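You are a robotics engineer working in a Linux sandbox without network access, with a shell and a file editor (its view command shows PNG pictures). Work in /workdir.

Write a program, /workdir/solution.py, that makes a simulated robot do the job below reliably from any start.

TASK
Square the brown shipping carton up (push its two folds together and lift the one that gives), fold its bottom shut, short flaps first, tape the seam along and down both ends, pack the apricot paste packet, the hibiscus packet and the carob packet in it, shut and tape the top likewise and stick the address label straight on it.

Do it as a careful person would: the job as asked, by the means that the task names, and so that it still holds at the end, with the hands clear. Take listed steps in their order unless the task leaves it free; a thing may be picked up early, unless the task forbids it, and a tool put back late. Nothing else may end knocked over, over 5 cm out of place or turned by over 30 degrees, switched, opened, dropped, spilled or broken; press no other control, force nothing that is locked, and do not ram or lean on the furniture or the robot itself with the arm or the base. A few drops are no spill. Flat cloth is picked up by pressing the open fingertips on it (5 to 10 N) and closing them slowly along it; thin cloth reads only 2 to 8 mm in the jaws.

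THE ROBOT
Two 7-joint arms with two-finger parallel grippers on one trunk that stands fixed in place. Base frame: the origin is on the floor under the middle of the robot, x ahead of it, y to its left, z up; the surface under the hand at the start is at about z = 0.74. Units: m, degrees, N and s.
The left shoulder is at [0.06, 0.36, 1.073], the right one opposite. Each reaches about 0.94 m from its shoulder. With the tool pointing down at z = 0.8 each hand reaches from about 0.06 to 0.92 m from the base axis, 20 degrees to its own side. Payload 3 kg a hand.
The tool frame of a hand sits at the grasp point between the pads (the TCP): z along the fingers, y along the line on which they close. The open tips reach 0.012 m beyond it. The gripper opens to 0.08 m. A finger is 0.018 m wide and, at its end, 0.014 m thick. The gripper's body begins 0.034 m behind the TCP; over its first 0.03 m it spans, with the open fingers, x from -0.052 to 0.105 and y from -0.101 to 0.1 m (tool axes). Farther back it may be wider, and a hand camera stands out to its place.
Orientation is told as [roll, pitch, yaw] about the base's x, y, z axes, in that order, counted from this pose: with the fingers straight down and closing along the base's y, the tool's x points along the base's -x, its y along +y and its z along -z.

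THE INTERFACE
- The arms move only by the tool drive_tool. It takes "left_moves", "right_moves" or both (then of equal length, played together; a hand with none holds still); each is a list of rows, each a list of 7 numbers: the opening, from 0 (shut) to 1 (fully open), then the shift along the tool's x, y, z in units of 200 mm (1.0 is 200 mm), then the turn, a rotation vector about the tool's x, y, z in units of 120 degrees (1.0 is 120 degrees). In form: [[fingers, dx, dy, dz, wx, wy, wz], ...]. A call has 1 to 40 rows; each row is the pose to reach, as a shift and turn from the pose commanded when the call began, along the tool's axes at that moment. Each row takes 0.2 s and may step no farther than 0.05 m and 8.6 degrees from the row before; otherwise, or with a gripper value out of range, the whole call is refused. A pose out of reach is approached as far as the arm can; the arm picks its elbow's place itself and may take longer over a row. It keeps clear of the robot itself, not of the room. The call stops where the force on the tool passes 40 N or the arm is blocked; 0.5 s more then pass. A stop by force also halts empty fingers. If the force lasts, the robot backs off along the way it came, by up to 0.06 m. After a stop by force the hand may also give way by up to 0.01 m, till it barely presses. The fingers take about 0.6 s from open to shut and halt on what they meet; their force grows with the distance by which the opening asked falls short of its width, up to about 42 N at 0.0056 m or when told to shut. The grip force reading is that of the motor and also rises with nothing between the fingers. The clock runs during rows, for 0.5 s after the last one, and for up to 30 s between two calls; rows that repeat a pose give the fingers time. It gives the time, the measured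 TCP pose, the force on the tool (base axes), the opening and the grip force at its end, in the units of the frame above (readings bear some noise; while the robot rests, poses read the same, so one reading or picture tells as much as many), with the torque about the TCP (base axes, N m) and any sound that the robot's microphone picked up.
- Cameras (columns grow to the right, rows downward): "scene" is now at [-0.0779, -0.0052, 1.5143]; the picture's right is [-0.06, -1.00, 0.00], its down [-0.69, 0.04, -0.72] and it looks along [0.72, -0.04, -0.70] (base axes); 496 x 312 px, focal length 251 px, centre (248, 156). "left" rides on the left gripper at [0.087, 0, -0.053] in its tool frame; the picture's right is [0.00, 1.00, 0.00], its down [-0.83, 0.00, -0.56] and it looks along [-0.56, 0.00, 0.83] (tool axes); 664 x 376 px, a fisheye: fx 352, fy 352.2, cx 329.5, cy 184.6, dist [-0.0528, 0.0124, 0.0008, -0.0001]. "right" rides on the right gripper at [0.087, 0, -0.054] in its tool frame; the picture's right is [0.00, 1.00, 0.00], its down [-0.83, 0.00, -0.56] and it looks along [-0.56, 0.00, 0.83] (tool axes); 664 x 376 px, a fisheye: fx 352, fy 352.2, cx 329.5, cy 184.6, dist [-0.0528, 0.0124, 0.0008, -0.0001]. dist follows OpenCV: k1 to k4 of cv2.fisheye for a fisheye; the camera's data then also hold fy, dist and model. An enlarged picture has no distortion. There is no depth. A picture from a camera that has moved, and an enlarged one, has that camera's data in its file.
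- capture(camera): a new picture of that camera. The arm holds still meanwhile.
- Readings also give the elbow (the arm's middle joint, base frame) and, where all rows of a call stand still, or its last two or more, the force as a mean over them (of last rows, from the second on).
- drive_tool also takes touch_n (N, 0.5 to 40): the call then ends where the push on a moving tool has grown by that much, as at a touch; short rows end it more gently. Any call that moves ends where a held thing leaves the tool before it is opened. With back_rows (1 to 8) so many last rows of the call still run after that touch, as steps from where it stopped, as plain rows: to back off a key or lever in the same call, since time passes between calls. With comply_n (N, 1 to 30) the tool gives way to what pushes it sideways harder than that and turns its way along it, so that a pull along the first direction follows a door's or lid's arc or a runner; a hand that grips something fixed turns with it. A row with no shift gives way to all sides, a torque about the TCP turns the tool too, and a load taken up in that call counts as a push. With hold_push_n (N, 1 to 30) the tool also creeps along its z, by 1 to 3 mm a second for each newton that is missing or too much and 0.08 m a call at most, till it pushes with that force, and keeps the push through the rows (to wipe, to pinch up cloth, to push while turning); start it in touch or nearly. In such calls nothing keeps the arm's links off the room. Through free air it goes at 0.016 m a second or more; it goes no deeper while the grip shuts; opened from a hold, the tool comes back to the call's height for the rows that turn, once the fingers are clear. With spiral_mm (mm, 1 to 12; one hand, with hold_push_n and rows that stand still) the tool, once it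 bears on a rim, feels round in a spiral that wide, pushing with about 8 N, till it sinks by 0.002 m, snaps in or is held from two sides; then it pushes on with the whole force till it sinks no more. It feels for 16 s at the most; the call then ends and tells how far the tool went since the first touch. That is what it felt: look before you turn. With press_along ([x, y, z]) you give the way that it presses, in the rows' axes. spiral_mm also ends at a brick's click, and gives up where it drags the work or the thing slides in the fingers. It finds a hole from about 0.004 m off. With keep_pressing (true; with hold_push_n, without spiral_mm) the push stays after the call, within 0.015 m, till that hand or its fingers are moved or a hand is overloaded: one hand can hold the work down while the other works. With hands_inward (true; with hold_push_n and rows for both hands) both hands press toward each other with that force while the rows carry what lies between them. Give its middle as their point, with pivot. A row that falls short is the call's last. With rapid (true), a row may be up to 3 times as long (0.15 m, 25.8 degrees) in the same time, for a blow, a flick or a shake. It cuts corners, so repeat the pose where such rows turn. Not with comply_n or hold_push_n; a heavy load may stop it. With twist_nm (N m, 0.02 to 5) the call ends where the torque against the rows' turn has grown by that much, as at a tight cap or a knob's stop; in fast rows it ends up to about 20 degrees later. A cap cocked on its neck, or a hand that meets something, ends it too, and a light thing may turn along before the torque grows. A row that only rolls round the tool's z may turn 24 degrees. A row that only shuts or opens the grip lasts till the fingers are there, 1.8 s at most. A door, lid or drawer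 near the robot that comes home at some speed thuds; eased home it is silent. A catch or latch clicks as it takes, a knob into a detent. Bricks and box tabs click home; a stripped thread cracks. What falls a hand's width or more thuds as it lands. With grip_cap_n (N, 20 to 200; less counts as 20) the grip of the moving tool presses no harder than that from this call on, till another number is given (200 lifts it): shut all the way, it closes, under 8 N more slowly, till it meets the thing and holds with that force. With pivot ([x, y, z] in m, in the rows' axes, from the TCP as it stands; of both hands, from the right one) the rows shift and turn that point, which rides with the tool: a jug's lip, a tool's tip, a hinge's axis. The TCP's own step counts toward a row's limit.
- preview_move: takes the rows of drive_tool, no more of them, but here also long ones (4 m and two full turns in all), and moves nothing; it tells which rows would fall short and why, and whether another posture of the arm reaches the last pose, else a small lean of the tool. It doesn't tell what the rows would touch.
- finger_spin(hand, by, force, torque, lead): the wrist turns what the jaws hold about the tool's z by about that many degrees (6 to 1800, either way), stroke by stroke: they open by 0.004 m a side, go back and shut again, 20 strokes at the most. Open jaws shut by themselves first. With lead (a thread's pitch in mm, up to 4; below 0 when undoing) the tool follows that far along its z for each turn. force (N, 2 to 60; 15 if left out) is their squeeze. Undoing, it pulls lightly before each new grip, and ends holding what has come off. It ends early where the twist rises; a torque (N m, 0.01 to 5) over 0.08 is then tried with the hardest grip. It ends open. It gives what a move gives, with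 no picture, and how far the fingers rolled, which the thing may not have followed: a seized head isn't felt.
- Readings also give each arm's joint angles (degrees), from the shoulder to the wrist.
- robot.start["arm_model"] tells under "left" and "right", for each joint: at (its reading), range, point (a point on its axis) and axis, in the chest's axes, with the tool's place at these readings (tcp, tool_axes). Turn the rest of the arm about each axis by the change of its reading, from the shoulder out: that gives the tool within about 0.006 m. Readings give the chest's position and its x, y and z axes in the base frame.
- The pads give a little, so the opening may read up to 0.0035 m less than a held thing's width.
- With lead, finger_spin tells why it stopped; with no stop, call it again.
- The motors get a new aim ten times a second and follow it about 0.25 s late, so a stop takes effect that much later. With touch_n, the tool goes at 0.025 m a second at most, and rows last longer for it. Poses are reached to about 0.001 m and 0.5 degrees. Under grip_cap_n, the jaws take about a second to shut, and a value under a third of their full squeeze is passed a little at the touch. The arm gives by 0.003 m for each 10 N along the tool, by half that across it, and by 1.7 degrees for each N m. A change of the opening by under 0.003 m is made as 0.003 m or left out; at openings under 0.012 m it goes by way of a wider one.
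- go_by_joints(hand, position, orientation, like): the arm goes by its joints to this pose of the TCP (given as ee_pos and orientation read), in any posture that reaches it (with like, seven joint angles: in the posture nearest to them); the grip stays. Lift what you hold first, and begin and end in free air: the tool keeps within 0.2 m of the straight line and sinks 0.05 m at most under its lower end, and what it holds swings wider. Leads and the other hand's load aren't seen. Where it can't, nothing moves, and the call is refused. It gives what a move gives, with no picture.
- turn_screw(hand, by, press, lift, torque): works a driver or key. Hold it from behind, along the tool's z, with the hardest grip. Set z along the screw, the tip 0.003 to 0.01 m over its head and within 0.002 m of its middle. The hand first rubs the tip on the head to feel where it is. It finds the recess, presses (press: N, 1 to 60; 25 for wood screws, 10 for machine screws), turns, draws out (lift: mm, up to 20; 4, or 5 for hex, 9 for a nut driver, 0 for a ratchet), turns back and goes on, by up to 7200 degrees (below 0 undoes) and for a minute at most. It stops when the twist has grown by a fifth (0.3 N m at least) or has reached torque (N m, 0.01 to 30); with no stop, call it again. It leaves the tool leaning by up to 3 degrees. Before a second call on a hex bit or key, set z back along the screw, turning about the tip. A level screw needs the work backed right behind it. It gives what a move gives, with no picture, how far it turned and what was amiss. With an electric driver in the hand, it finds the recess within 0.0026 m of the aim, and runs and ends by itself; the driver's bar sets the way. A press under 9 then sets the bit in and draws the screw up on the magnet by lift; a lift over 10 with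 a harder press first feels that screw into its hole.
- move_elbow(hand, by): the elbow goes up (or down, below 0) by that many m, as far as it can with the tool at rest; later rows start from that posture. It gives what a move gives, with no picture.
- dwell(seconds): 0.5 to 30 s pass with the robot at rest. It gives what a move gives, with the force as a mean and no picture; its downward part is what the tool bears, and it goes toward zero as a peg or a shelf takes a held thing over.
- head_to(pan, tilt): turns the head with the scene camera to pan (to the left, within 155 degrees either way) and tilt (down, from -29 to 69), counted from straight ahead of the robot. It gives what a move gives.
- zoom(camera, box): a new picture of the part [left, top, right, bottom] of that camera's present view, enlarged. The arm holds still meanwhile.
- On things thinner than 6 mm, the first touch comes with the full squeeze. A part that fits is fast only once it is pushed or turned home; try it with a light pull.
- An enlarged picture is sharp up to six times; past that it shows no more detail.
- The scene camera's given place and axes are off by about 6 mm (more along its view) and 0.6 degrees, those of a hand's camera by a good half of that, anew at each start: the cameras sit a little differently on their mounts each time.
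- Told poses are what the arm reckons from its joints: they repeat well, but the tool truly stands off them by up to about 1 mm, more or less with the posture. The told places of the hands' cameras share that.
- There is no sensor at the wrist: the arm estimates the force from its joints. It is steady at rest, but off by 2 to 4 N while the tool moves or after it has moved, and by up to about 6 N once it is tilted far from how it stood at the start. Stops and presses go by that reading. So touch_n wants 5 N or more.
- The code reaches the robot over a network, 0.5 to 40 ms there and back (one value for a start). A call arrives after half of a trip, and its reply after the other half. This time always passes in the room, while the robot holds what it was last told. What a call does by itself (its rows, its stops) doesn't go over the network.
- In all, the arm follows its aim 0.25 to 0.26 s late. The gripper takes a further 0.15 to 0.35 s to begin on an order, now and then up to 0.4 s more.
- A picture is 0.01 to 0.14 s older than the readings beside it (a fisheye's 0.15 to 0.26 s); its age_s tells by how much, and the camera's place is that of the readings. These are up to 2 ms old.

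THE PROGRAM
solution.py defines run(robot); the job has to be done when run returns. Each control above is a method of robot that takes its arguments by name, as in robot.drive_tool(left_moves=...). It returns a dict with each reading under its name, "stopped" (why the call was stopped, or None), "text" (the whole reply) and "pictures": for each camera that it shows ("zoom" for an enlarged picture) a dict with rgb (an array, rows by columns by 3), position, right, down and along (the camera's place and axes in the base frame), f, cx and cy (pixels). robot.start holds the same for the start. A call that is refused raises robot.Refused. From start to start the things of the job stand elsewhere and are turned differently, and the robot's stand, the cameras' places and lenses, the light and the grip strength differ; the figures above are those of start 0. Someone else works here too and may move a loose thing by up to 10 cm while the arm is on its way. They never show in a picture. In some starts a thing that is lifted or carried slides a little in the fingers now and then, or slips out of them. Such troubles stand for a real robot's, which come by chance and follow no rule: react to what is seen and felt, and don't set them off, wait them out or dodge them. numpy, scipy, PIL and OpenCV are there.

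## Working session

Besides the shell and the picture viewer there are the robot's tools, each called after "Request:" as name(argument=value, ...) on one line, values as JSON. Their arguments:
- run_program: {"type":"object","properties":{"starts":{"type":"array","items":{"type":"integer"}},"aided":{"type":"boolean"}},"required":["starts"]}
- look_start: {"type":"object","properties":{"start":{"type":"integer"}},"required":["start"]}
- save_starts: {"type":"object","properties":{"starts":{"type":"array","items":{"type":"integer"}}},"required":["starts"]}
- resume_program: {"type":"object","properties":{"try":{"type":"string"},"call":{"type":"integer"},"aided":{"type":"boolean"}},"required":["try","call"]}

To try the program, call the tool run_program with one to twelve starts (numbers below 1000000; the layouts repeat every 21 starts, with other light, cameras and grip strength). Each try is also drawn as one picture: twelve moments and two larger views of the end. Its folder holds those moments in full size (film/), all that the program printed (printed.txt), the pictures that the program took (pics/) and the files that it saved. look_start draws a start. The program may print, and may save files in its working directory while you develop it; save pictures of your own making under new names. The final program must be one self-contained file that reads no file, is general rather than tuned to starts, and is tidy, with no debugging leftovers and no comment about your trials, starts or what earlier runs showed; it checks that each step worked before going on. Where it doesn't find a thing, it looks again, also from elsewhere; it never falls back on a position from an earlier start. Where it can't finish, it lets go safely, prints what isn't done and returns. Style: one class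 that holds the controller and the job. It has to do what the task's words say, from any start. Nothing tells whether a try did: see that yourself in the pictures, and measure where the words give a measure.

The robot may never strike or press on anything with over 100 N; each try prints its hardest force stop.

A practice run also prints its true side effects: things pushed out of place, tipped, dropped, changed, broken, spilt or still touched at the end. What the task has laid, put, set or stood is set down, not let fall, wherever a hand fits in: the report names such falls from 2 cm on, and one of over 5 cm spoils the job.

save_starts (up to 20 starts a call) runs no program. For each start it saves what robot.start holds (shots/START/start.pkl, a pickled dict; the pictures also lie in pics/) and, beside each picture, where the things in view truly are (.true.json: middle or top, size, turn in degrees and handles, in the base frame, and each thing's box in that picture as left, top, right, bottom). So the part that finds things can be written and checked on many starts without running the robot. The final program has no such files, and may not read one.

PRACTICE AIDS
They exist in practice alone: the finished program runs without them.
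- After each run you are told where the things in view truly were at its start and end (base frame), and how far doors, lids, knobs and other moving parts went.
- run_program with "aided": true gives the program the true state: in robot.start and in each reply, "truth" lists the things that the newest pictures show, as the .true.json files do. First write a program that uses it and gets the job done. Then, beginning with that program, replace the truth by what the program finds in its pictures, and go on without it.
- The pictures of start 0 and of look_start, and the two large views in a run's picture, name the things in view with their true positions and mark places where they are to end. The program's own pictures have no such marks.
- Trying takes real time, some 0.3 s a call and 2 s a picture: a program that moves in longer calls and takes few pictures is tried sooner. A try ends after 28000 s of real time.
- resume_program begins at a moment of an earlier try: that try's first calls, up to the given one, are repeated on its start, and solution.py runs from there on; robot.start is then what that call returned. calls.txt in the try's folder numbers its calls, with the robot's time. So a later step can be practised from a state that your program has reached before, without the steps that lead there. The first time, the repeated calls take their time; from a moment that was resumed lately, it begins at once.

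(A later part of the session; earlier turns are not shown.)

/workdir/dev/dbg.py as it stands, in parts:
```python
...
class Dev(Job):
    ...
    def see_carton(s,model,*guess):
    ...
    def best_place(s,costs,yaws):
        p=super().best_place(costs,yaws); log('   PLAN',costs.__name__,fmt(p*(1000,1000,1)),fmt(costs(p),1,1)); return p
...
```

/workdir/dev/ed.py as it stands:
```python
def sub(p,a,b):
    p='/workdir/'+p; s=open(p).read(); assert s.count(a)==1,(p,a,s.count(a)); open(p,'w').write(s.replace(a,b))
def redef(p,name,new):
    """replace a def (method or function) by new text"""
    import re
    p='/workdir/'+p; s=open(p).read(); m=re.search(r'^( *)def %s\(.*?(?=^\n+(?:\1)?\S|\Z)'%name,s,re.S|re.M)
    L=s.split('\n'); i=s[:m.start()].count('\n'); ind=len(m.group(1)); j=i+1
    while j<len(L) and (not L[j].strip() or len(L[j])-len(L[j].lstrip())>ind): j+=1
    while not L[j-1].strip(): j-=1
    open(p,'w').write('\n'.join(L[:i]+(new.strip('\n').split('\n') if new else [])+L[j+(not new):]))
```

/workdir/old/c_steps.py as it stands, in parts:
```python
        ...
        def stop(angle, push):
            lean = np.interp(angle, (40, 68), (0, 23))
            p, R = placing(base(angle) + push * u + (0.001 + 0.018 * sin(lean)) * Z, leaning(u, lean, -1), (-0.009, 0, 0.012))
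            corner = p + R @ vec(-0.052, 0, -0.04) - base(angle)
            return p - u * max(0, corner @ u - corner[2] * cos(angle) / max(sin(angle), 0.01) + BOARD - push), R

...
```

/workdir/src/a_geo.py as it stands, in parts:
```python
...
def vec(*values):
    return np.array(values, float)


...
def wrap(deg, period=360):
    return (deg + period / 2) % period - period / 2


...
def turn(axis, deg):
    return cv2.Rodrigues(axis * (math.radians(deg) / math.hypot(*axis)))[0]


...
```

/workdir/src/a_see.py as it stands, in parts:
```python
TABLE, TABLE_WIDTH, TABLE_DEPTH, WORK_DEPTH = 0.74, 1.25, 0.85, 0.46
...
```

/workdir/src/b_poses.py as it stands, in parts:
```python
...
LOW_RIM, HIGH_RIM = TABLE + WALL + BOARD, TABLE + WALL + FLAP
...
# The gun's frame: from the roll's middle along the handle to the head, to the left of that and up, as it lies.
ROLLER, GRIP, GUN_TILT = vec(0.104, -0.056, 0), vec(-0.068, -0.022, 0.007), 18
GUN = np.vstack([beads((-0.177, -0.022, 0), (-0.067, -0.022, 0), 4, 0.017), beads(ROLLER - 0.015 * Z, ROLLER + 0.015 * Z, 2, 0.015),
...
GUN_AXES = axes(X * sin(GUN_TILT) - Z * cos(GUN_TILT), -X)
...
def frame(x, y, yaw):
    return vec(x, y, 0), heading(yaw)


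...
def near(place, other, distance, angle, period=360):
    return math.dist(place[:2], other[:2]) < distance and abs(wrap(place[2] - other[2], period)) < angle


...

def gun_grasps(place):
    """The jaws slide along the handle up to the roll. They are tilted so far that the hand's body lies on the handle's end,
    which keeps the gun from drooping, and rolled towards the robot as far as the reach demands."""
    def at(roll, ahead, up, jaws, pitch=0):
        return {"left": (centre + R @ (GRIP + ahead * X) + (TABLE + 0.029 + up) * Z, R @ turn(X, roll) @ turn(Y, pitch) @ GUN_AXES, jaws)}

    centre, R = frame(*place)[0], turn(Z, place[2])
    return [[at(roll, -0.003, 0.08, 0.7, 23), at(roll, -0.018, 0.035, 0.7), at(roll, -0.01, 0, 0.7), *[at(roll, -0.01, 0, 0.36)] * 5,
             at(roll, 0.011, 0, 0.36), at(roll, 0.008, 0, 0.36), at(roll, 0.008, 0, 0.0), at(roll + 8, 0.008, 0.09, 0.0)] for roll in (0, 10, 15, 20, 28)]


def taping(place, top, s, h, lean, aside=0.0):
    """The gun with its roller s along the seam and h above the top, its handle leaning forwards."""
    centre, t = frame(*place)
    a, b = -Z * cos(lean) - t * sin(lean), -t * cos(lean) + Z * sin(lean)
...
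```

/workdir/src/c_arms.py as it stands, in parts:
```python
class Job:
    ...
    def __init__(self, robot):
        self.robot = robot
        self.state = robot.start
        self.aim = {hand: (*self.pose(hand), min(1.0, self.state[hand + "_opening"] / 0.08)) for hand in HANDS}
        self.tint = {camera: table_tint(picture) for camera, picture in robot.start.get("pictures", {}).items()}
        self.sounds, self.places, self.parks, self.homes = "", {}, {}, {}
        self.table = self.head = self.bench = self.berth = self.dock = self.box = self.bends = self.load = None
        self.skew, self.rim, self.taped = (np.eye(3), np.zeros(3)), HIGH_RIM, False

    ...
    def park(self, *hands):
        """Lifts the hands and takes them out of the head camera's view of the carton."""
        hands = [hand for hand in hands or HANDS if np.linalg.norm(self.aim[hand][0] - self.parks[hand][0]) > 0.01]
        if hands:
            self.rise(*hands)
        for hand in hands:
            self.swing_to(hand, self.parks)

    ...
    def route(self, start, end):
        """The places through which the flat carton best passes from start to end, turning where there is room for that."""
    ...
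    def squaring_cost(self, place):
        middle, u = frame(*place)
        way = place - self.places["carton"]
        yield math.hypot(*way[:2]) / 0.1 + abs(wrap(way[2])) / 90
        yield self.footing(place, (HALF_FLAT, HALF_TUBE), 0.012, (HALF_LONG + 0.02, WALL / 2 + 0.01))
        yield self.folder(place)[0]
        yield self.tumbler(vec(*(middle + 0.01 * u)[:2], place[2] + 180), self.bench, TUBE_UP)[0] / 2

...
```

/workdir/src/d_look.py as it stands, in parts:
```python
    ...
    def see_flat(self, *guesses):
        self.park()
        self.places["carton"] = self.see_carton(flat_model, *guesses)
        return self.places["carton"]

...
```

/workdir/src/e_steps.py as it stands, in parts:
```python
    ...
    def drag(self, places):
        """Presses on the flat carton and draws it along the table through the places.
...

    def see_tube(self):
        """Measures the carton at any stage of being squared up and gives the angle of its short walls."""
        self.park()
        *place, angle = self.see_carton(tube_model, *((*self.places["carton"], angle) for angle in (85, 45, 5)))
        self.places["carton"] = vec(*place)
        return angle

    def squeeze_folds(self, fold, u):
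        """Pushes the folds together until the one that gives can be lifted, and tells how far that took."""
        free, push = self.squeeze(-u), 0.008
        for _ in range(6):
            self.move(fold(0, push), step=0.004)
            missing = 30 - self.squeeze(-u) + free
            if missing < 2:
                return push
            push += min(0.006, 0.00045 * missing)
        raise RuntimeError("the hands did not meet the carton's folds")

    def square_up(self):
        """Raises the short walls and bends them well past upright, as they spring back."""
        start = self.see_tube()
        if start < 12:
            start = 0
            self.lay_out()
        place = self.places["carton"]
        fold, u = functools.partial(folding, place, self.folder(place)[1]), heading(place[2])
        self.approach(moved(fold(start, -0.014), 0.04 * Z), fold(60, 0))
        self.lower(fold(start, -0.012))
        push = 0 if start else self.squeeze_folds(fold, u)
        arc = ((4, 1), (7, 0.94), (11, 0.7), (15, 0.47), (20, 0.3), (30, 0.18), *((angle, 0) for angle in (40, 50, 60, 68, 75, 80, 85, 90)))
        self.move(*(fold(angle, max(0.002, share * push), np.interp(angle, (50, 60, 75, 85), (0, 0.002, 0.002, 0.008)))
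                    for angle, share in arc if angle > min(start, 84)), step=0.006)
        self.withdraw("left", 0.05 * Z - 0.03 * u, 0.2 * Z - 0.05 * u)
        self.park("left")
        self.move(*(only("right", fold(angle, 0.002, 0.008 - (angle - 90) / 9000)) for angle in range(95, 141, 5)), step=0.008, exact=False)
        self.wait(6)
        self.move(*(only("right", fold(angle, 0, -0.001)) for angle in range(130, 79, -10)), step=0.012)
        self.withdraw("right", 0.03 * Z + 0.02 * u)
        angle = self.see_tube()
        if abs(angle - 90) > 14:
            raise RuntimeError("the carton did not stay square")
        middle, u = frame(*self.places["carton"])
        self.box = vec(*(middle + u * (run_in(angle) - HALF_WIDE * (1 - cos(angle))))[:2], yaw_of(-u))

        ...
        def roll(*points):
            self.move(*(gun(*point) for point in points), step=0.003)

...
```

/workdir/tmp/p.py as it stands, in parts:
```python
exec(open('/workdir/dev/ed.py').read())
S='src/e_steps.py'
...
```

```bash
cd /workdir; cat src/d_look.py; cat dev/mk.sh dev/final.sh dev/sum.sh dev/lg.sh
```

```text
    # ---------------------------------------------------------------- looking

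    def blind(self, camera):
        """Spheres round the parts of the robot that a camera may have in view, and round the gun while it is held."""
        parts = [carried(fingers(self.aim[hand][2]), *self.pose(hand)) + (0, 0, 0, 0.004) if hand == camera else
                 spheres(hand, self.reading(hand, "joint angles"), self.aim[hand][2]) + (0, 0, 0, 0.015) for hand in HANDS]
        if self.load == "tape gun":
            parts.append(carried(GUN_IN_HAND, *self.pose("left")) + (0, 0, 0, 0.012))
        return np.vstack(parts)

    def shoot(self, camera, corners=None):
        """A new picture with what is needed to chart it; that of the head is enlarged round the given corners."""
        if camera in HANDS:
            self.wait(0.5)
            picture = self.robot.capture(camera=camera)["pictures"][camera]
        else:
            pixels = np.clip(project(self.head, corners), 0, self.head["rgb"].shape[1::-1])
            picture = shifted(self.robot.zoom(camera=camera, box=[int(v) for v in (*pixels.min(0), *pixels.max(0))])["pictures"]["zoom"], *self.skew)
        return picture, self.tint[camera], self.blind(camera), self.table

    def on_table(self, x, y):
        front, ahead = frame(*self.table)
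        return 0 < (vec(x, y, 0) - front) @ ahead < WORK_DEPTH and abs((vec(x, y, 0) - front) @ left_of(ahead)) < TABLE_WIDTH / 2

    def find_table(self, shots):
        views = [chart(*shot, vec(0.8, 0, TABLE), 1.2, 0.01) for shot in shots]
        rows, columns = np.nonzero(sum(view["table"] for view in views) > 0.5)
        if len(rows) < 1000:
            raise RuntimeError("the table is not in view")
        middle = views[0]["corner"] + 0.01 * vec(np.median(columns), np.median(rows), 0)
        fits = [fit(views, table_model, (*(middle - 0.35 * heading(yaw))[:2], yaw), (0.08, 0.08, 10)) for yaw in range(-60, 61, 30)]
        self.table = max(fits, key=lambda place: agreement(views, table_model(*place)))

    def choose_parks(self):
        """Finds each hand a place that is clear of the walls, of the other arm's work and of the head's view of the table's middle."""
        def cost(hand, goal):
            strain, (balls,) = self.sweep(hand, [goal])
            apart = math.dist(goal[hand][0][:2], middle[:2])
            return strain + self.crowding(balls, 0.05) + max(0, -gap(balls[4:], view)) / 0.01 + max(apart - 0.55, 10 * (0.55 - apart))

        front, ahead = frame(*self.table)
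        eye, middle = vec(*self.robot.start["pictures"]["scene"]["position"]), front + 0.2 * ahead + 0.05 * left_of(ahead) + 0.85 * Z
        view = np.array([(*(eye + (middle - eye) * f), 0.27 * f) for f in np.linspace(0.2, 1, 12)])
        for hand in HANDS:
            goals = [{hand: (SHOULDER[hand] + 0.42 * heading(bearing) + 0.05 * Z, leaning(ahead, 0, -1), 1.0)} for bearing in range(-60, 61, 5)]
            self.parks.update(min(goals, key=functools.partial(cost, hand)))
        self.robot.head_to(pan=yaw_of(middle - eye), tilt=42)
        self.head = self.robot.capture(camera="scene")["pictures"]["scene"]

    def spot(self, name, shot, centre, span, pitch):
        """How like a thing the best match in one picture is, and its place. A good match where it was seen last counts first."""
        model, colour, size, height = THINGS[name]
        views = [chart(*shot, flat(centre) + (TABLE + height) * Z, span, pitch)]
        fits = [fit(views, model, self.places[name])] if name in self.places else []
        if not fits or likeness(views, model(*fits[0])) < 0.45:
            fits += search(views, model, colour, size, self.on_table)
        return max(((likeness(views, model(*place)), place) for place in fits if abs(place - centre)[:2].max() < span - 0.04),
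                   key=lambda match: match[0], default=(-1, None))

    def survey(self, *names):
        """Looks for things from the parking places and, while one is missing, from along the table's edge."""
        front, ahead = frame(*self.table)
        self.park()
        shots = [self.shoot(hand) for hand in HANDS] + [self.shoot("scene", block(*self.table, (0.25, 0, 0.05), (0.25, 0.62, 0.05)))]
        viewpoints = [("left", 0.33), ("right", -0.3), ("left", 0.05), ("right", -0.05)]
        while True:
            for name in list(names):
                sightings = [self.spot(name, shot, front + 0.23 * ahead, 0.65, 0.003) for shot in shots]
                best, place = max(sightings, key=lambda sighting: sighting[0])
                if best > LIKE:
                    alike = [other for like, other in sightings if like > 0.7 * best and math.dist(other[:2], place[:2]) < 0.03]
                    self.places[name] = vec(*np.mean(alike, 0)[:2], place[2])
                    names = [other for other in names if other != name]
            if not names:
                return
            if not viewpoints:
                raise RuntimeError("not found: " + ", ".join(names))
            hand, side = viewpoints.pop(0)
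            self.swing_to(hand, self.hover({hand: (front + 0.08 * ahead + side * left_of(ahead), leaning(ahead, 0, -1), 1.0)}, 1.1))
            shots = [self.shoot(hand)]
            self.park(hand)

    def see_carton(self, model, *guesses):
        """The carton's place and shape in the head's picture, near one of the guesses or wherever it has got to."""
        x, y, yaw, *shape = guesses[0]
        shot = self.shoot("scene", block(x, y, 0, (0, 0, 0.12), (0.24, 0.28, 0.12)))
        views = [chart(*shot, vec(x, y, TABLE + 0.08), 0.36, 0.0016, blur=1.5)]
        fits = [fit(views, model, guess) for guess in guesses]
        if max(likeness(views, model(*values)) for values in fits) < 0.5:
            fits += search(views, model, "brown", 0.2, self.on_table, yaw + vec(-24, -12, 0, 12, 24), shape)
        values = max(fits, key=lambda values: agreement(views, model(*values)))
        if likeness(views, model(*values)) < 0.3:
            raise RuntimeError("the carton does not have the shape that it should")
        return values

    def see_flat(self, *guesses):
        self.park()
        self.places["carton"] = self.see_carton(flat_model, *guesses)
        return self.places["carton"]

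    def measure_box(self, place, short, long):
        """Measures the standing carton; the arguments tell where it is expected and how its flaps are bent."""
        values = self.see_carton(box_model(self.rim), (*place, short, long))
        self.box, self.bends = values[:3], values[3:]

    def see_box(self, place, short, long):
        self.park()
        self.measure_box(place, short, long)

    def see_label(self, model, place, height):
        """How like a model the head's picture is round a place, and the place that fits best."""
        shot = self.shoot("scene", block(*place, (0, 0, height), (0.14, 0.14, 0.04)))
        views = [chart(*shot, vec(*place[:2], TABLE + height), 0.15, 0.0012, blur=1.5)]
        found = fit(views, model, place, (0.005, 0.005, 3))
        return likeness(views, model(*found)), found

    def measure_flat(self):
        """Measures the flat carton from two opposite sides, so that a hand camera's errors cancel, and sets the head right by it."""
        self.skew = np.eye(3), np.zeros(3)
        before = self.see_flat(self.places["carton"])
        centre = frame(*before)[0]
        hand = min(HANDS, key=lambda hand: np.linalg.norm(centre - SHOULDER[hand]))
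        out = unit(flat(centre - SHOULDER[hand]))
        fits, slots = [], 0
        for d in (left_of(out), -left_of(out)):
            self.approach({hand: (centre - 0.08 * out - 0.11 * d + 1.02 * Z, leaning(d, 0, -1), 1.0)}, height=1.02)
            views = [chart(*self.shoot(hand), centre + (TABLE + 0.01) * Z, 0.3, 0.0012, blur=2)]
            fits.append(fit(views, flat_model, before))
            slots += agreement(views, slots_model(*fits[-1])) - agreement(views, slots_model(*fits[-1] + 180 * Z))
        after = self.see_flat(before)
        if math.dist(before[:2], after[:2]) > 0.012 or math.dist(fits[0][:2], fits[1][:2]) > 0.025:
            raise RuntimeError("the carton has moved")
        seen, true = self.see_carton(flat_model, (*after, 0)), np.mean(fits, 0)
        spin = turn(Z, true[2] - seen[2])
        self.skew = spin, flat(true) - spin @ flat(seen) - Z * seen[3] / 1000
        self.places["carton"] = true + 180 * (slots < 0) * Z

    def reach_for(self, name, grasps):
        """Brings a hand close to a thing, looking at it from there until it is where it was thought; gives the easiest grasp."""
        for _ in range(4):
            place = self.places[name]
            choice = self.easiest(grasps(place), name, 0.5 * np.arange(len(grasps(place))))
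            way = grasps(place)[choice]
            (hand,) = way[0]
            self.approach(*way)
            like, found = self.spot(name, self.shoot(hand), place, 0.22, 0.0012)
            if like > LIKE:
                found[2] = place[2] + wrap(found[2] - place[2], 180 if name in PACKETS else 360)
                self.places[name] = found
                if near(found, place, 0.02, 12):
                    return grasps(found)[choice][1:]
            else:
                self.survey(name)
        raise RuntimeError(f"the {name} was not where it had been seen")
#!/bin/bash
# mk.sh first last tries [run folders to take the state from; RUN:STEP gives another first step]
cd /workdir; cat src/a_geo.py src/a_see.py src/b_poses.py src/c_arms.py src/d_look.py src/e_steps.py dev/dbg.py > solution.py
python3 - "$@" <<'P'
import sys,pickle,base64,zlib
first,last,tries=map(int,sys.argv[1:4]); s='\ndef run(robot):\n    j=Dev(robot); first=%d\n'%first
if len(sys.argv)>4:
    ds=[]
    for r in sys.argv[4:]:
        r,k=(r.split(':')+[first])[:2]; r=r.replace('runs/','')
        d=pickle.load(open('runs/%s/state%02d.pkl'%(r,int(k)),'rb')); print(r,'resume at call',d['n']); ds.append({**d,'first':int(k),'head':{**d['head'],'rgb':0*d['head']['rgb']}})
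    s+='    import base64,zlib; ds=pickle.loads(zlib.decompress(base64.b64decode(%r)))\n'%base64.b64encode(zlib.compress(pickle.dumps(ds)))
    s+='    d=min(ds,key=lambda d:sum(math.dist(d["aim"][h][0],j.aim[h][0]) for h in HANDS)+0.001*abs(d.get("time",j.state["time"])-j.state["time"])+(math.dist(d["C"],j.robot.T["C"]["centre"]) if "C" in d and "C" in j.robot.T else 0)); j.robot.n=d.pop("n"); first=d.pop("first"); j.__dict__.update(d)\n'
open('solution.py','a').write(s+'    j.drive(first,%d,%d)\n'%(last,tries))
P
python3 -m pyflakes solution.py 2>/dev/null; python3 -c "import ast;ast.parse(open('solution.py').read())"
#!/bin/bash
cd /workdir; (cat src/head.py; cat src/a_geo.py src/a_see.py src/b_poses.py src/c_arms.py src/d_look.py src/e_steps.py; printf '\n\ndef run(robot):\n    Job(robot).work()\n') > solution.py; python3 -m pyflakes solution.py 2>/dev/null; python3 -c "import ast;ast.parse(open('solution.py').read())"
#!/bin/bash
# sum.sh run-prefix [pattern] [width]
for d in /workdir/runs/$1*; do echo "== $(basename $d)"; grep -h "${2:-FAILED\|NOTE\|DONE}" $d/log.txt | sed "s/, 'hardest press[^']*'//; s/; the commanded pose is now the measured one//; s/ < f:.*//; s/RuntimeError//; s/, approached as far as the arm can//; s/ (1 is at the shoulder)//; s/ (the readings are from after the stop)//" | grep -v "heard\|\['hardest press" | cut -c1-${3:-200} | head -${N:-14}; done
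#!/bin/bash
# lg.sh run from to : calls from..to without pictures and free moves (A=1 all), joint angles with Q=1, torques with T=1, flaps with P=1
awk -v a=$2 -v b=${3:-9999} '/^#/{n=substr($1,2)+0} n>=a && n<=b' /workdir/runs/$1/log.txt | grep -v " dw ||.*shoot\|shoot.* dw\| ca ||\| zo ||" | if [ -z "$A" ]; then grep -v "^#.*\(swing_to\|rise\) "; else cat; fi | sed 's/see_carton.see_carton/see/; s/^\(\S*\) t[0-9]* \(work.\)\?attempt\./\1 /; s/back_off.back_off/BACK/; s/ dr |//; s/[lrfb]bf=90 //g; s/[lr]w=8[789] //g; s/ t90//; s/; the commanded pose is now the measured one//; s/ (the readings are from after the stop)//; s/, approached as far as the arm can//' | if [ -z "$Q" ]; then sed 's/ q\[[^]]*\]//g'; else cat; fi | if [ -z "$T" ]; then sed 's/ T\[[^]]*\]//g'; else cat; fi | if [ -z "$P" ]; then sed 's/[a-z]*=-\?[0-9]* //g'; else cat; fi | cut -c1-${W:-200}
```

```bash
cd /workdir; W=230 dev/lg.sh 069_start8 20 140 | head -90; sed -n '/^def tube_model/,/^def box_model/p' src/a_see.py; grep -n "def run_in" -A4 src/*.py
```

```text
   SEE flat_model 0.87 [711 -119] [116] err [-13.4 -3.9 0.2]
   SEE flat_model 0.83 [723 -120] [116 -11] err [-1.7 -5.2 0.3]
   FLAT [724 -118 296] skew [1.2 2.6 11.4] 0.0 err [-0.5 -2.6 0.3]
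STEP 2 find the other things at call 25 t=29
   SPOT label -0.27 [959 -29 43] err [285 420 27]
   SPOT label 0.72 [670 -452 16] err [-4 -3 0]
   SPOT label 0.56 [671 -454 15] err [-3 -5 -1]
   SPOT tape gun 0.54 [903 242 270] err None
   SPOT tape gun 0.10 [903 234 266] err None
   SPOT tape gun 0.41 [917 240 270] err None
   SPOT apricot paste packet 0.69 [708 364 157] err [-9 2 1]
   SPOT apricot paste packet 0.00 [670 378 0] err [-47 16 24]
   SPOT apricot paste packet 0.60 [723 365 163] err [6 3 7]
   SPOT hibiscus packet 0.50 [676 284 160] err [-7 0 4]
   SPOT hibiscus packet 0.28 [719 329 75] err [36 45 -81]
   SPOT hibiscus packet 0.58 [684 284 159] err [1 0 3]
   SPOT carob packet 0.53 [642 205 153] err [-6 -1 -3]
   SPOT carob packet 0.55 [651 201 152] err [3 -5 -4]
   SPOT carob packet 0.47 [653 206 159] err [5 0 3]
   PLAN bench_cost [667 -94 87] [0.0 0.0 0.0 0.1 0.1]
   PLAN berth_cost [668 -97 87] [0.0 0.0 0.0 0.0 0.0 0.3]
   PLAN dock_cost [693 -1 25] [0.0 0.7 0.1 0.5 0.0 0.4 0.9]
STEP 3 square the carton up at call 30 t=32
   SEE tube_model 0.75 [728 -118] [296 0] err [2.8 -3.2 -0.2]
   SEE flat_model 0.82 [725 -117] [296] err [0.1 -2.4 0.4]
   PLAN squaring_cost [721 -108 -70] [0.2 0.0 0.1 0.1]
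#33 square_up.approach L[480 360 1123] F[4 3 0] o19.9 | R[455 -504 1123] F[1 0 1] o56.2 ||  C[694 -52 742] y-64 t0
#37 square_up.approach L[637 60 792] F[-0 4 -2] o19.9 | R[814 -297 798] F[1 -1 0] o56.2 || C[694 -52 742] y-64 t0
#38 square_up.lower L[638 58 752] F[-0 2 2] o19.9 | R[813 -296 759] F[1 0 2] o56.2 || C[694 -52 742] y-64 t0
#39 square_up.squeeze_folds L[645 47 752] F[-13 20 7] o19.9 | R[807 -285 761] F[9 -14 -0] o56.2 || C[697 -55 742] y-64 t0
#40 square_up.squeeze_folds L[646 46 752] F[-17 27 9] o19.9 | R[806 -286 762] F[13 -22 -0] o56.2 || C[697 -56 742] y-65 t0
#41 square_up.squeeze_folds L[646 46 752] F[-20 30 11] o19.9 | R[806 -286 763] F[14 -25 1] o56.2 || C[697 -56 742] y-65 t0
#42 square_up L[656 24 752] F[-2 4 2] o19.9 | R[808 -285 841] F[2 -2 1] o56.2 || C[709 -79 744] y-64 t1
   NOTE 42 ['stopped in row 18 (left hand): the force on the tool passed its limit at 40 N']
FAILED 3 RuntimeError('stopped in row 18 (left hand): the force on the tool passed its limit at 40 N') | move:649 < square_up:1103 < f:1590
#43 BACK.wait dw || C[709 -79 744] y-64 t1
#44 BACK L[656 26 752] F[0 8 -1] o41.0 || C[706 -80 745] y-64 t2
   NOTE 44 ['stopped in row 1 (left hand): the force on the tool passed its limit at 40 N']
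BACKOFF FAILED RuntimeError('stopped in row 1 (left hand): the force on the tool passed its limit at 40 N')
#45 BACK.wait dw || C[709 -78 745] y-64 t2
#46 BACK L[656 26 752] F[0 3 0] o47.6 || C[707 -78 745] y-64 t2
#47 BACK L[655 26 781] F[-0 5 -3] o47.6 || C[706 -77 761] y-64 t5
#48 BACK R[808 -286 841] F[2 -4 0] o56.2 || C[706 -77 761] y-64 t5
#49 BACK R[810 -289 870] F[1 -2 -0] o56.2 || C[707 -79 777] y-64 t3
   NOTE 51 ['heard: thud']
STEP 3 square the carton up at call 54 t=110
   SEE tube_model 0.76 [726 -100] [290 5] err [4.6 -2.9 1.0]
   SEE flat_model 0.42 [731 -102] [292] err [9.4 -4.7 2.9]
   PLAN squaring_cost [732 -98 -101] [0.4 0.0 0.1 0.0]
#57 square_up.approach L[480 360 1124] F[1 1 -1] o19.9 | R[455 -503 1123] F[1 -1 1] o56.2 ||  C[699 -31 742] y-71 t0
#61 square_up.approach L[658 82 793] F[1 0 -2] o19.9 | R[806 -288 798] F[1 -1 1] o56.2 || C[699 -31 742] y-71 t0
#62 square_up.lower L[659 81 753] F[1 0 0] o19.9 | R[804 -286 758] F[2 -0 3] o56.2 || C[699 -31 742] y-71 t0
#63 square_up.squeeze_folds L[665 67 753] F[-7 15 3] o19.9 | R[801 -274 761] F[6 -12 2] o56.2 || C[704 -41 742] y-70 t0
#64 square_up.squeeze_folds L[666 67 753] F[-14 26 7] o20.7 | R[800 -275 763] F[12 -20 4] o56.6 || C[704 -42 742] y-70 t0
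#65 square_up.squeeze_folds L[667 66 753] F[-15 29 8] o20.7 | R[800 -275 764] F[12 -24 4] o56.6 || C[705 -42 742] y-70 t0
#66 square_up L[684 17 756] F[-2 3 -3] o19.9 | R[773 -207 888] F[4 -5 3] o56.2 || C[738 -142 754] y-70 t4
#67 square_up L[684 20 755] F[-4 5 -1] o19.9 | R[772 -203 888] F[5 -7 3] o56.2 || C[738 -140 755] y-70 t4
#68 square_up.withdraw L[664 64 955] F[0 1 -2] o19.9 || C[715 -37 742] y-71 t0
#71 square_up R[732 -105 843] F[2 -2 2] o56.2 || C[698 12 742] y-72 t0
#72 square_up.wait dw || C[698 12 742] y-72 t0
#73 square_up R[782 -230 895] F[1 0 1] o56.2 || C[698 12 742] y-72 t0
#74 square_up.withdraw R[790 -248 925] F[2 0 1] o56.2 || C[698 12 742] y-72 t0
   SEE tube_model 0.80 [712 -31] [288 36] err [0.7 -2.0 -0.3]
FAILED 3 RuntimeError('the carton did not stay square') | square_up:1113 < f:1590
#79 BACK.wait dw ||  C[698 12 742] y-72 t0
STEP 3 square the carton up at call 79 t=170
   SEE tube_model 0.80 [712 -32] [287 36] err [0.4 -2.6 -0.6]
#81 square_up.approach L[480 359 1123] F[1 0 -1] o19.9 | R[454 -503 1123] F[1 -0 1] o56.2 ||  C[698 12 742] y-72 t0
#85 square_up.approach L[661 132 794] F[-0 0 -1] o19.9 | R[772 -222 880] F[1 -1 0] o56.2 || C[698 12 742] y-72 t0
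#86 square_up.lower L[663 131 764] F[-8 5 21] o18.7 | R[770 -221 840] F[0 -1 3] o56.2 || C[698 12 742] y-72 t0
#87 square_up.lower L[661 132 793] F[2 1 -2] o19.9 | R[771 -222 879] F[0 -0 0] o56.2 || C[698 12 742] y-72 t0
FAILED 3 RuntimeError('a hand came down on something') | lower:657 < square_up:1100 < f:1590
def tube_model(x, y, yaw, angle):
    """x, y, yaw: the place of the flat carton from which the tube would have been raised."""
    angle = min(angle, 120)
    bottom = block(x, y, yaw, (run_in(angle) - HALF_WIDE, 0, 0), (HALF_LONG + 0.002, HALF_TUBE - 0.001, 0))
    return [("brown", np.vstack([bottom, bottom + 2 * HALF_WIDE * (heading(yaw) * cos(angle) + Z * sin(angle)) + 2 * BOARD * Z]))]


def box_model(rim):
src/a_see.py:169:def run_in(angle):
src/a_see.py-170-    """How far the fold that stays down is pushed along the table while the short walls rise by angle."""
src/a_see.py-171-    return min(0.08, 2 * HALF_WIDE * (1 - cos(angle)))
src/a_see.py-172-
src/a_see.py-173-
```

```bash
cd /workdir; cp -r src old/src_070; cat > tmp/e1.py <<'E'
exec(open('dev/ed.py').read())
B,C,E='src/b_poses.py','src/c_arms.py','src/e_steps.py'
sub(B,"vec(-0.068, -0.022, 0.007), 18","vec(-0.064, -0.022, 0.009), 18")
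redef(B,'gun_grasps','''def gun_grasps(place):
    """The jaws slide along the handle up to the roll. They are tilted so far that the hand's body lies on the handle's end,
    which keeps the gun from drooping, and rolled towards the robot as far as the reach demands."""
    def way(roll):
        def at(ahead, up, jaws, pitch=0, more=0):
            return {"left": (centre + R @ (GRIP + ahead * X) + (TABLE + 0.027 + up) * Z, R @ turn(X, roll + more) @ turn(Y, pitch) @ GUN_AXES, jaws)}

        loose = 0.35 + (roll / 65) ** 2
        return [at(-0.007, 0.08, 0.7, 23), at(-0.022, 0.035, 0.7), at(-0.014, 0, 0.7), *[at(-0.014, 0, loose)] * 5,
                at(0.007, 0, loose), at(0.004, 0, loose), at(0.004, 0, 0.0), at(0.004, 0.09, 0.0, more=8)]

    centre, R = frame(*place)[0], turn(Z, place[2])
    return [way(roll) for roll in (0, 10, 15, 20, 28)]
''')
sub(C,"abs(wrap(way[2])) / 90\n","abs(wrap(way[2])) / 90 + (max(0, wrap(place[2] + 78)) / 8) ** 2\n")
sub(C,"self.skew, self.rim, self.taped = (np.eye(3), np.zeros(3)), HIGH_RIM, False","self.skew, self.rim, self.creased, self.taped = (np.eye(3), np.zeros(3)), HIGH_RIM, False, False")
redef(E,'lay_out','''    def see_tube(self, *guesses):
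        """Measures the carton at any stage of being squared up and gives the angle of its short walls."""
        self.park()
        if self.creased:
            *place, angle = self.see_carton(tube_model, *((*guess, angle) for guess in guesses for angle in (85, 45, 5)))
            self.places["carton"] = vec(*place)
            if angle > 4.5:
                return angle
        self.see_flat(*guesses)
        return 0

    def lay_out(self):
        """Moves the carton, unless it stands too high for that, to where both hands have room at its folds,
        looking at it after each part of a long turn. Gives the angle of its short walls."""
        angle = self.see_tube(self.places["carton"])
        goal = self.best_place(self.squaring_cost, range(-120, -74, 15))
        for _ in range(10):
            place = self.places["carton"]
            if angle > 50 or sum(self.squaring_cost(place)) < sum(self.squaring_cost(goal)) + 1.5 or near(place, goal, 0.005, 3):
                return angle
            stops = [stop for stop in self.route(place, goal) if abs(wrap(stop[2] - place[2])) < 50]
            self.drag(stops)
            angle = self.see_tube(stops[-1], stops[len(stops) // 2], place)
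        raise RuntimeError("the flat carton did not come along")
''')
s=open(E).read()
i=s.rindex("    def see_tube(self):"); j=s.index("    def squeeze_folds")
s=s[:i]+s[j:]
open(E,'w').write(s)
sub(E,'''        start = self.see_tube()
        if start < 12:
            start = 0
            self.lay_out()
''','''        start = self.lay_out()
''')
sub(E,"        push = 0 if start else self.squeeze_folds(fold, u)\n","        self.creased = True\n        push = 0.011 if start else self.squeeze_folds(fold, u)\n")
sub(E,"if angle > min(start, 84))","if angle > min(start - 3, 84))")
sub(E,"        angle = self.see_tube()\n        if abs","        angle = self.see_tube(place)\n        if abs")
E
python3 tmp/e1.py; grep -n "KEEP" dev/dbg.py | head; sed -n '/def see_tube/,/def tumble/p' src/e_steps.py | head -80; cat dev/dbg.py | wc -l
```

```text
83:    KEEP=('homes','aim','tint','places','parks','load','table','head','bench','berth','dock','box','bends','skew','rim','taped')
92:                if not n[0]: pickle.dump({'n':s.robot.n,'time':s.state['time'],**{a:copy.deepcopy(getattr(s,a)) for a in s.KEEP}},open('state%02d.pkl'%k,'wb'))
    def see_tube(self, *guesses):
        """Measures the carton at any stage of being squared up and gives the angle of its short walls."""
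        self.park()
        if self.creased:
            *place, angle = self.see_carton(tube_model, *((*guess, angle) for guess in guesses for angle in (85, 45, 5)))
            self.places["carton"] = vec(*place)
            if angle > 4.5:
                return angle
        self.see_flat(*guesses)
        return 0

    def lay_out(self):
        """Moves the carton, unless it stands too high for that, to where both hands have room at its folds,
        looking at it after each part of a long turn. Gives the angle of its short walls."""
        angle = self.see_tube(self.places["carton"])
        goal = self.best_place(self.squaring_cost, range(-120, -74, 15))
        for _ in range(10):
            place = self.places["carton"]
            if angle > 50 or sum(self.squaring_cost(place)) < sum(self.squaring_cost(goal)) + 1.5 or near(place, goal, 0.005, 3):
                return angle
            stops = [stop for stop in self.route(place, goal) if abs(wrap(stop[2] - place[2])) < 50]
            self.drag(stops)
            angle = self.see_tube(stops[-1], stops[len(stops) // 2], place)
        raise RuntimeError("the flat carton did not come along")

    def squeeze_folds(self, fold, u):
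        """Pushes the folds together until the one that gives can be lifted, and tells how far that took."""
        free, push = self.squeeze(-u), 0.008
        for _ in range(6):
            self.move(fold(0, push), step=0.004)
            missing = 30 - self.squeeze(-u) + free
            if missing < 2:
                return push
            push += min(0.006, 0.00045 * missing)
        raise RuntimeError("the hands did not meet the carton's folds")

    def square_up(self):
        """Raises the short walls and bends them well past upright, as they spring back."""
        start = self.lay_out()
        place = self.places["carton"]
        fold, u = functools.partial(folding, place, self.folder(place)[1]), heading(place[2])
        self.approach(moved(fold(start, -0.014), 0.04 * Z), fold(60, 0))
        self.lower(fold(start, -0.012))
        self.creased = True
        push = 0.011 if start else self.squeeze_folds(fold, u)
        arc = ((4, 1), (7, 0.94), (11, 0.7), (15, 0.47), (20, 0.3), (30, 0.18), *((angle, 0) for angle in (40, 50, 60, 68, 75, 80, 85, 90)))
        self.move(*(fold(angle, max(0.002, share * push), np.interp(angle, (50, 60, 75, 85), (0, 0.002, 0.002, 0.008)))
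                    for angle, share in arc if angle > min(start - 3, 84)), step=0.006)
        self.withdraw("left", 0.05 * Z - 0.03 * u, 0.2 * Z - 0.05 * u)
        self.park("left")
        self.move(*(only("right", fold(angle, 0.002, 0.008 - (angle - 90) / 9000)) for angle in range(95, 141, 5)), step=0.008, exact=False)
        self.wait(6)
        self.move(*(only("right", fold(angle, 0, -0.001)) for angle in range(130, 79, -10)), step=0.012)
        self.withdraw("right", 0.03 * Z + 0.02 * u)
        angle = self.see_tube(place)
        if abs(angle - 90) > 14:
            raise RuntimeError("the carton did not stay square")
        middle, u = frame(*self.places["carton"])
        self.box = vec(*(middle + u * (run_in(angle) - HALF_WIDE * (1 - cos(angle))))[:2], yaw_of(-u))

    def tumble(self, start, shape):
102
```

```bash
cd /workdir; W=260 dev/lg.sh 069_start13 480 | head -60; echo; W=260 dev/lg.sh 067_start1 $(grep -a "STEP 18" runs/067_start1/log.txt | sed 's/.*call \([0-9]*\).*/\1/' | head -1) | head -30; cat dev/dbg.py
```

```text
#480 peel_label R[640 -363 837] F[-2 -1 8] o0.4 || C[720 -73 792] y-155
#481 peel_label R[660 -363 964] F[-1 -1 1] o0.3 || C[720 -73 792] y-155
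   LABEL label_model -0.39 off [-0.1 -3.4 0.9] true off [-225.3 -104.6 89.9]
STEP 18 stick the label on at call 486 t=985
   SEE model 0.79 [689 -7] [23 102 93] err [-0.7 1.0 -2.0]
#488 stick_label.approach R[466 -468 1123] F[-1 -0 1] o0.3 ||  C[720 -73 792] y-155
#492 stick_label.approach R[673 -44 964] F[-1 -1 0] o0.4 || C[720 -73 792] y-155
#493 stick_label R[673 -44 924] F[-2 -1 1] o0.3 || C[720 -73 792] y-155
#494 stick_label R[656 -51 870] F[-5 -2 10] o0.3 || C[721 -73 792] y-155
#495 stick_label R[657 -51 868] F[-2 -1 2] o12.3 || C[721 -73 792] y-155
   NOTE SLOW 496 125 s for 2.3
#496 stick_label R[640 -58 887] F[-0 -1 -0] o12.3 || C[721 -73 792] y-155
   NOTE SLOW 497 221 s for 1.8

   LABEL label_model -0.35 off [6.8 -2.2 0.9] true off [-396.6 -285.4 -76.5]
STEP 18 stick the label on at call 608 t=1286
   SEE model 0.74 [592 310] [9 105 85] err [-3.6 -2.3 1.8]
#610 stick_label.approach R[404 -119 1123] F[-2 1 -1] o0.3 || C[604 241 792] y-173
#613 stick_label.approach R[567 278 966] F[-1 3 -1] o0.3 || C[604 241 792] y-173
#614 stick_label R[567 278 923] F[-2 2 0] o0.3 || C[604 241 792] y-173
#615 stick_label R[549 275 868] F[0 2 1] o0.3 || C[604 241 792] y-173
#616 stick_label R[549 275 869] F[0 2 -1] o12.4 || C[604 241 792] y-173
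#617 stick_label R[532 273 887] F[-3 2 0] o12.4 || C[604 241 792] y-173
#618 stick_label.withdraw R[532 272 946] F[-1 5 -2] o12.4 || C[604 241 792] y-173
#619 stick_label.approach R[532 272 946] F[-1 4 -2] o36.3 || C[604 241 792] y-173
FAILED 18 Refused('the controller broke the call off; the robot may have moved') | _answer:53 < call:67 < f:1472 < move:626 < swing_to:713 < approach:722 < stick_label:1369 < f:1528
#622 BACK.wait dw || C[604 241 792] y-173
#623 BACK R[601 271 891] F[-0 1 -1] o48.4 || C[604 241 792] y-173
BACKOFF FAILED RuntimeError('the right hand fell short of its goal')
#624 BACK.wait dw || C[604 241 792] y-173
#625 BACK R[601 271 891] F[-0 1 -1] o48.4 || C[604 241 792] y-173
#626 BACK R[581 267 913] F[-1 -0 -1] o48.4 || C[604 241 792] y-173
STEP 18 stick the label on at call 629 t=1330
FAILED 18 RuntimeError('the carton does not have the shape that it should') | see_carton:944 < see_carton:1502 < measure_box:954 < see_box:959 < stick_label:1355 < f:1528
#631 work.attempt.BACK.wait dwell REFUSED the controller broke the call off; the robot may have moved
BACKOFF FAILED Refused('the controller broke the call off; the robot may have moved')
#632 BACK.wait dw || C[604 241 792] y-173
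STEP 18 stick the label on at call 632 t=1336
   SEE model 0.33 [592 310] [9 151 84] err [-3.5 -2.6 1.7]
#634 stick_label.approach R[404 -119 1123] F[1 0 0] o36.3 || C[604 241 792] y-173
#637 stick_label.approach R[635 289 913] F[-1 2 2] o36.3 || C[604 241 792] y-173
#638 stick_label R[636 289 873] F[-2 0 0] o36.3 || C[604 241 792] y-173
#639 stick_label R[636 288 872] F[-2 0 0] o36.3 || C[604 241 792] y-173
#640 stick_label R[611 285 872] F[-0 0 1] o36.3 || C[604 241 792] y-173


# ---- development helpers
import sys, pickle, copy, traceback, time as _time
class Slow(BaseException): pass
_LOG=open('log.txt','w')
def log(*a): _LOG.write(' '.join(str(x) for x in a)+'\n'); _LOG.flush()
def truth(out): return {t['name'].replace('brown shipping carton','C').strip():t for t in out.get('truth',[])}
def fmt(a,k=1,n=0): return '['+' '.join('%.*f'%(n,x*k) for x in a)+']'
def where():
    f=sys._getframe(); names=[]
    while f:
        n=f.f_code.co_name
        if n not in ('where','f','<module>','<listcomp>','<genexpr>','<lambda>','<dictcomp>','run','drive','move'): names.append(n)
        if n=='drive': break
        f=f.f_back
    return '.'.join(names[::-1])
def true_place(T,name):
    k={'carton':'C','label':'address label','tape gun':'red tape gun'}.get(name,name)
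    if k not in T: return None
    c=vec(*T[k]['centre']); y=T[k]['yaw']; a=heading(y)
    if name=='carton': c=c+0.07*a
    if name=='label': y+=90
    if name=='tape gun': c=c+0.037*a+0.006*left_of(a)
    return vec(c[0],c[1],y)
class Spy:
    def __init__(s,r): s.r=r; s.start=r.start; s.Refused=r.Refused; s.n=0; s.T=truth(r.start); s.t=r.start["time"]; s.slow=0
    def __getattr__(s,name):
        def f(**kw):
            s.n+=1; t0=_time.time()
            try: o=getattr(s.r,name)(**kw)
            except s.Refused as e:
                log('#%d'%s.n,where(),name,'REFUSED',str(e)[:200])
                if _time.time()-t0>200: log('   NOTE SLOW',s.n,_time.time()-t0); raise Slow
                raise
            dt=_time.time()-t0; rt=max(1,o.get('time',s.t)-s.t); s.t=o.get('time',s.t)
            if dt>20+12*rt:
                log('   NOTE SLOW',s.n,'%.0f s for %.1f'%(dt,rt)); s.slow+=dt
                if s.slow>300: raise Slow
            s.T.update(truth(o)); T=truth(o); line='#%d t%.0f %s %s'%(s.n,o.get('time',-1),where(),name[:2])
            for h in HANDS:
                if h+'_moves' in kw or kw.get('hand')==h: line+=' | %s%s F%s T%s o%.1f q%s'%(h[0].upper(),fmt(o[h+'_ee_pos'],1000),fmt(o[h+'_wrist_force']),fmt(o[h+'_torque'],1,2),1000*o[h+'_opening'],fmt(o[h+'_joint angles']))
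            line+=' || '+' '.join('%s=%.0f'%(''.join(w[0] for w in n.split()[1:]),t['now']) for n,t in sorted(T.items()) if 'now' in t and abs(t['now'])>1.5 and 'back wall' not in n)
            if 'C' in T: line+=' C%s y%.0f t%s'%(fmt(T['C']['centre'],1000),T['C']['yaw'],T['C']['tilt'])
            if 'left_opening' in o and o['left_grip_force']>8 and o['left_opening']>0.01:
                Rh=Rotation.from_euler('xyz',o['left_orientation'],degrees=True).as_matrix()@TOOL_DOWN
                for n,t in T.items():
                    d=Rh.T@(vec(*t.get('centre',(0,0,0)))-o['left_ee_pos'])
                    if (n=='red tape gun' and np.linalg.norm(d)<0.12) or (n.endswith('packet') and np.linalg.norm(d)<0.04): line+=' HELD '+n[:5]+fmt(d,1000)+'g%.0f'%o['left_grip_force']+' tilt%s/%.0f'%(t['tilt'],math.degrees(math.acos((Rh@GUN_AXES.T)[2,2])))
            log(line)
            note=[l[:200] for l in o['text'].split('\n') if name in('drive_tool','go_by_joints','dwell') and not l.startswith(('left_','right_','time','chest','head','truth','left joints','right joints','stops so far','hardest press'))]
            if note: log('   NOTE',s.n,note)
            return o
        return f
class Dev(Job):
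    def __init__(s,robot): super().__init__(Spy(robot)); s.k=0; s.dump=[]
    def shoot(s,camera,corners=None):
        shot=super().shoot(camera,corners); s.k+=1
        pickle.dump({'n':s.robot.n,'camera':camera,'where':where(),'tint':shot[1],'blind':shot[2],'skew':s.skew,'T':s.robot.T,'table':s.table,'places':dict(s.places),'rim':s.rim,'box':s.box,'bends':s.bends},open('shot%03d.pkl'%s.robot.n,'wb')); return shot
    def spot(s,name,shot,centre,span,pitch):
        like,p=super().spot(name,shot,centre,span,pitch); t=true_place(s.robot.T,name)
        log('   SPOT',name,'%.2f'%like,p is not None and fmt(p*(1000,1000,1)),'err',None if t is None or p is None else fmt((*1000*(p-t)[:2],wrap(p[2]-t[2],180)))); return like,p
    def see_carton(s,model,*guess):
        global likeness
        keep=likeness
        def spy(*a): s.like=keep(*a); return s.like
        likeness=spy
        try: v=super().see_carton(model,*guess)
        finally: likeness=keep
        T=s.robot.T; t=None
        if 'C' in T:
            c=flat(T['C']['centre']); u=heading(T['C']['yaw']); n=left_of(u)
            t=c+0.07*u if model is flat_model else c+u*(0.07-run_in(v[3])) if model is tube_model else c+n*0.0718*np.sign(n@(flat(v[:3])-c))
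        log('   SEE',model.__name__,'%.2f'%s.like,fmt(v[:2],1000),fmt(v[2:]),'err',t is not None and fmt((*1000*(v[:2]-t[:2]),wrap(v[2]-T['C']['yaw'],180)),1,1)); return v
    def see_label(s,model,place,height):
        like,p=super().see_label(model,place,height); t=true_place(s.robot.T,'label')
        log('   LABEL',model.__name__,'%.2f'%like,'off',fmt((p-place)*(1000,1000,1),1,1),'true off',t is not None and fmt((*1000*(t-place)[:2],wrap(t[2]-place[2],180)),1,1)); return like,p
    def measure_flat(s):
        super().measure_flat(); t=true_place(s.robot.T,'carton'); p=s.places['carton']
        log('   FLAT',fmt(p*(1000,1000,1)),'skew',fmt(s.skew[1]+s.skew[0]@flat(p)-flat(p),1000,1),'%.1f'%yaw_of(s.skew[0][:,0]),'err',t is not None and fmt((*1000*(p-t)[:2],wrap(p[2]-t[2])),1,1))
    def best_place(s,costs,yaws):
        p=super().best_place(costs,yaws); log('   PLAN',costs.__name__,fmt(p*(1000,1000,1)),fmt(costs(p),1,1)); return p
    KEEP=('homes','aim','tint','places','parks','load','table','head','bench','berth','dock','box','bends','skew','rim','taped')
    def back_off(s):
        try: super().back_off()
        except Exception as e: log('BACKOFF FAILED',repr(e)); raise
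    def drive(s,first=0,last=99,tries=2):
        class Stop(Exception): pass
        def wrapped(k,what,step):
            n=[0]
            def f():
                if not n[0]: pickle.dump({'n':s.robot.n,'time':s.state['time'],**{a:copy.deepcopy(getattr(s,a)) for a in s.KEEP}},open('state%02d.pkl'%k,'wb'))
                n[0]+=1; log('STEP',k,what,'at call',s.robot.n,'t=%.0f'%s.state['time'])
                try: step()
                except (RuntimeError,s.robot.Refused) as e:
                    log('FAILED',k,repr(e),'|',' < '.join('%s:%d'%(f.name,f.lineno) for f in traceback.extract_tb(e.__traceback__)[::-1]))
                    if n[0]>=tries: print('GAVE UP',k,what,e); raise Stop
                    raise
            return what,f
        steps=[wrapped(k,*x) for k,x in list(enumerate(s.steps()))[first:last]]; s.steps=lambda:list(steps)
        try: s.work(); log('DONE t=%.0f'%s.state['time'])
        except (Stop,Slow): pass
```

```bash
cd /workdir; sed -i "s/'rim','taped')/'rim','taped','creased')/" dev/dbg.py; grep -n "LABEL_LONG\|FEEDER\|HALF_WIDE,\|^HALF\|^WALL\|^FLAP" src/a_*.py | head; sed -n '/^def label_model/,/^THINGS/p' src/a_see.py; ls runs/069_start13 runs/069_start13/film; cat runs/069_start13/calls.txt | tail -5; tail -20 runs/067_start1/printed.txt
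```

```text
src/a_see.py:4:HALF_LONG, HALF_WIDE, WALL, FLAP, BOARD = 0.105, 0.07, 0.101, 0.07, 0.0035
src/a_see.py:5:HALF_FLAT, HALF_TUBE = HALF_LONG + HALF_WIDE, WALL / 2 + FLAP
src/a_see.py:6:LABEL_LONG, LABEL_WIDE, FEEDER, TRAY = 0.114, 0.076, 0.075, 0.004
src/a_see.py:177:    bottom = block(x, y, yaw, (run_in(angle) - HALF_WIDE, 0, 0), (HALF_LONG + 0.002, HALF_TUBE - 0.001, 0))
src/a_see.py:187:            half, width, bend = (HALF_WIDE, HALF_LONG, long) if side % 2 else (HALF_LONG, HALF_WIDE, short)
src/a_see.py:204:    return [("dark", block(x, y, yaw, (0.028, 0, FEEDER / 2), (0.052, 0.056, FEEDER / 2))),
src/a_see.py:205:            ("pale", block(x, y, yaw, (0.003, 0, FEEDER), (LABEL_LONG / 2 + 0.003, LABEL_WIDE / 2 + 0.002, 0)))]
src/a_see.py:209:    return [("blank", block(x, y, yaw, (0, 0, WALL + BOARD), (LABEL_LONG / 2, LABEL_WIDE / 2, 0)))]
src/a_see.py:222:THINGS = {"carton": (flat_model, "brown", 0.25, 0.01), "label": (label_model, "grey", 0.08, FEEDER), "tape gun": (gun_model, "red", 0.07, 0.058),
src/a_see.py:226:BULK = {"label": [(0.028, 0, 0, 0.057, 0.06, FEEDER), (0, 0, FEEDER, 0.057, 0.042, 0)], "tray": [(0, 0, 0, 0.135, 0.075, 0.012)],
def label_model(x, y, yaw):
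    """x, y: the middle of the label; yaw: from its free end to the feeder's back."""
    return [("dark", block(x, y, yaw, (0.028, 0, FEEDER / 2), (0.052, 0.056, FEEDER / 2))),
            ("pale", block(x, y, yaw, (0.003, 0, FEEDER), (LABEL_LONG / 2 + 0.003, LABEL_WIDE / 2 + 0.002, 0)))]


def stuck_label_model(x, y, yaw):
    return [("blank", block(x, y, yaw, (0, 0, WALL + BOARD), (LABEL_LONG / 2, LABEL_WIDE / 2, 0)))]


def packet_model(colour, length, width, height):
    return lambda x, y, yaw: [(colour, block(x, y, yaw, (0, 0, TRAY + height / 2), (length / 2, width / 2, height / 2)))]


LIKE = 0.25

PACKETS = {"apricot paste packet": ("amber", 0.112, 0.052, 0.03), "hibiscus packet": ("crimson", 0.1, 0.052, 0.04),
           "carob packet": ("cocoa", 0.09, 0.05, 0.036)}

# For each thing its model and the colour, size and height of the patch that gives it away.
THINGS = {"carton": (flat_model, "brown", 0.25, 0.01), "label": (label_model, "grey", 0.08, FEEDER), "tape gun": (gun_model, "red", 0.07, 0.058),
runs/069_start13:
calls.txt
film
film.png
log.txt
pics
printed.txt
shot007.pkl
shot009.pkl
shot010.pkl
shot011.pkl
shot016.pkl
shot021.pkl
shot025.pkl
shot026.pkl
shot028.pkl
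shot030.pkl
shot031.pkl
shot032.pkl
shot033.pkl
shot044.pkl
shot066.pkl
shot083.pkl
shot084.pkl
shot096.pkl
shot097.pkl
shot109.pkl
shot122.pkl
shot123.pkl
shot129.pkl
shot146.pkl
shot149.pkl
shot205.pkl
shot233.pkl
shot234.pkl
shot248.pkl
shot249.pkl
shot261.pkl
shot277.pkl
shot283.pkl
shot288.pkl
shot304.pkl
shot309.pkl
shot323.pkl
shot328.pkl
shot340.pkl
shot354.pkl
shot355.pkl
shot369.pkl
shot386.pkl
shot387.pkl
shot393.pkl
shot410.pkl
shot413.pkl
shot470.pkl
shot477.pkl
shot486.pkl
shot487.pkl
solution.py
state00.pkl
state01.pkl
state02.pkl
state03.pkl
state04.pkl
state05.pkl
state06.pkl
state07.pkl
state08.pkl
state09.pkl
state10.pkl
state11.pkl
state12.pkl
state13.pkl
state14.pkl
state15.pkl
state16.pkl
state17.pkl
state18.pkl

runs/069_start13/film:
00_0s.png
01_23s.png
02_91s.png
03_122s.png
04_180s.png
05_233s.png
06_337s.png
07_419s.png
08_574s.png
09_709s.png
10_924s.png
11_1007s.png
493 996.4 s drive_tool
494 1001.8 s drive_tool
495 1003.1 s drive_tool
496 1005.4 s drive_tool
497 1007.2 s drive_tool
Could not square the carton up: the flat carton did not come along
Could not tape the bottom: the tape did not catch
Could not stick the label on: the controller broke the call off; the robot may have moved
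Could not stick the label on: the carton does not have the shape that it should
The carton is packed, taped and labelled.
```

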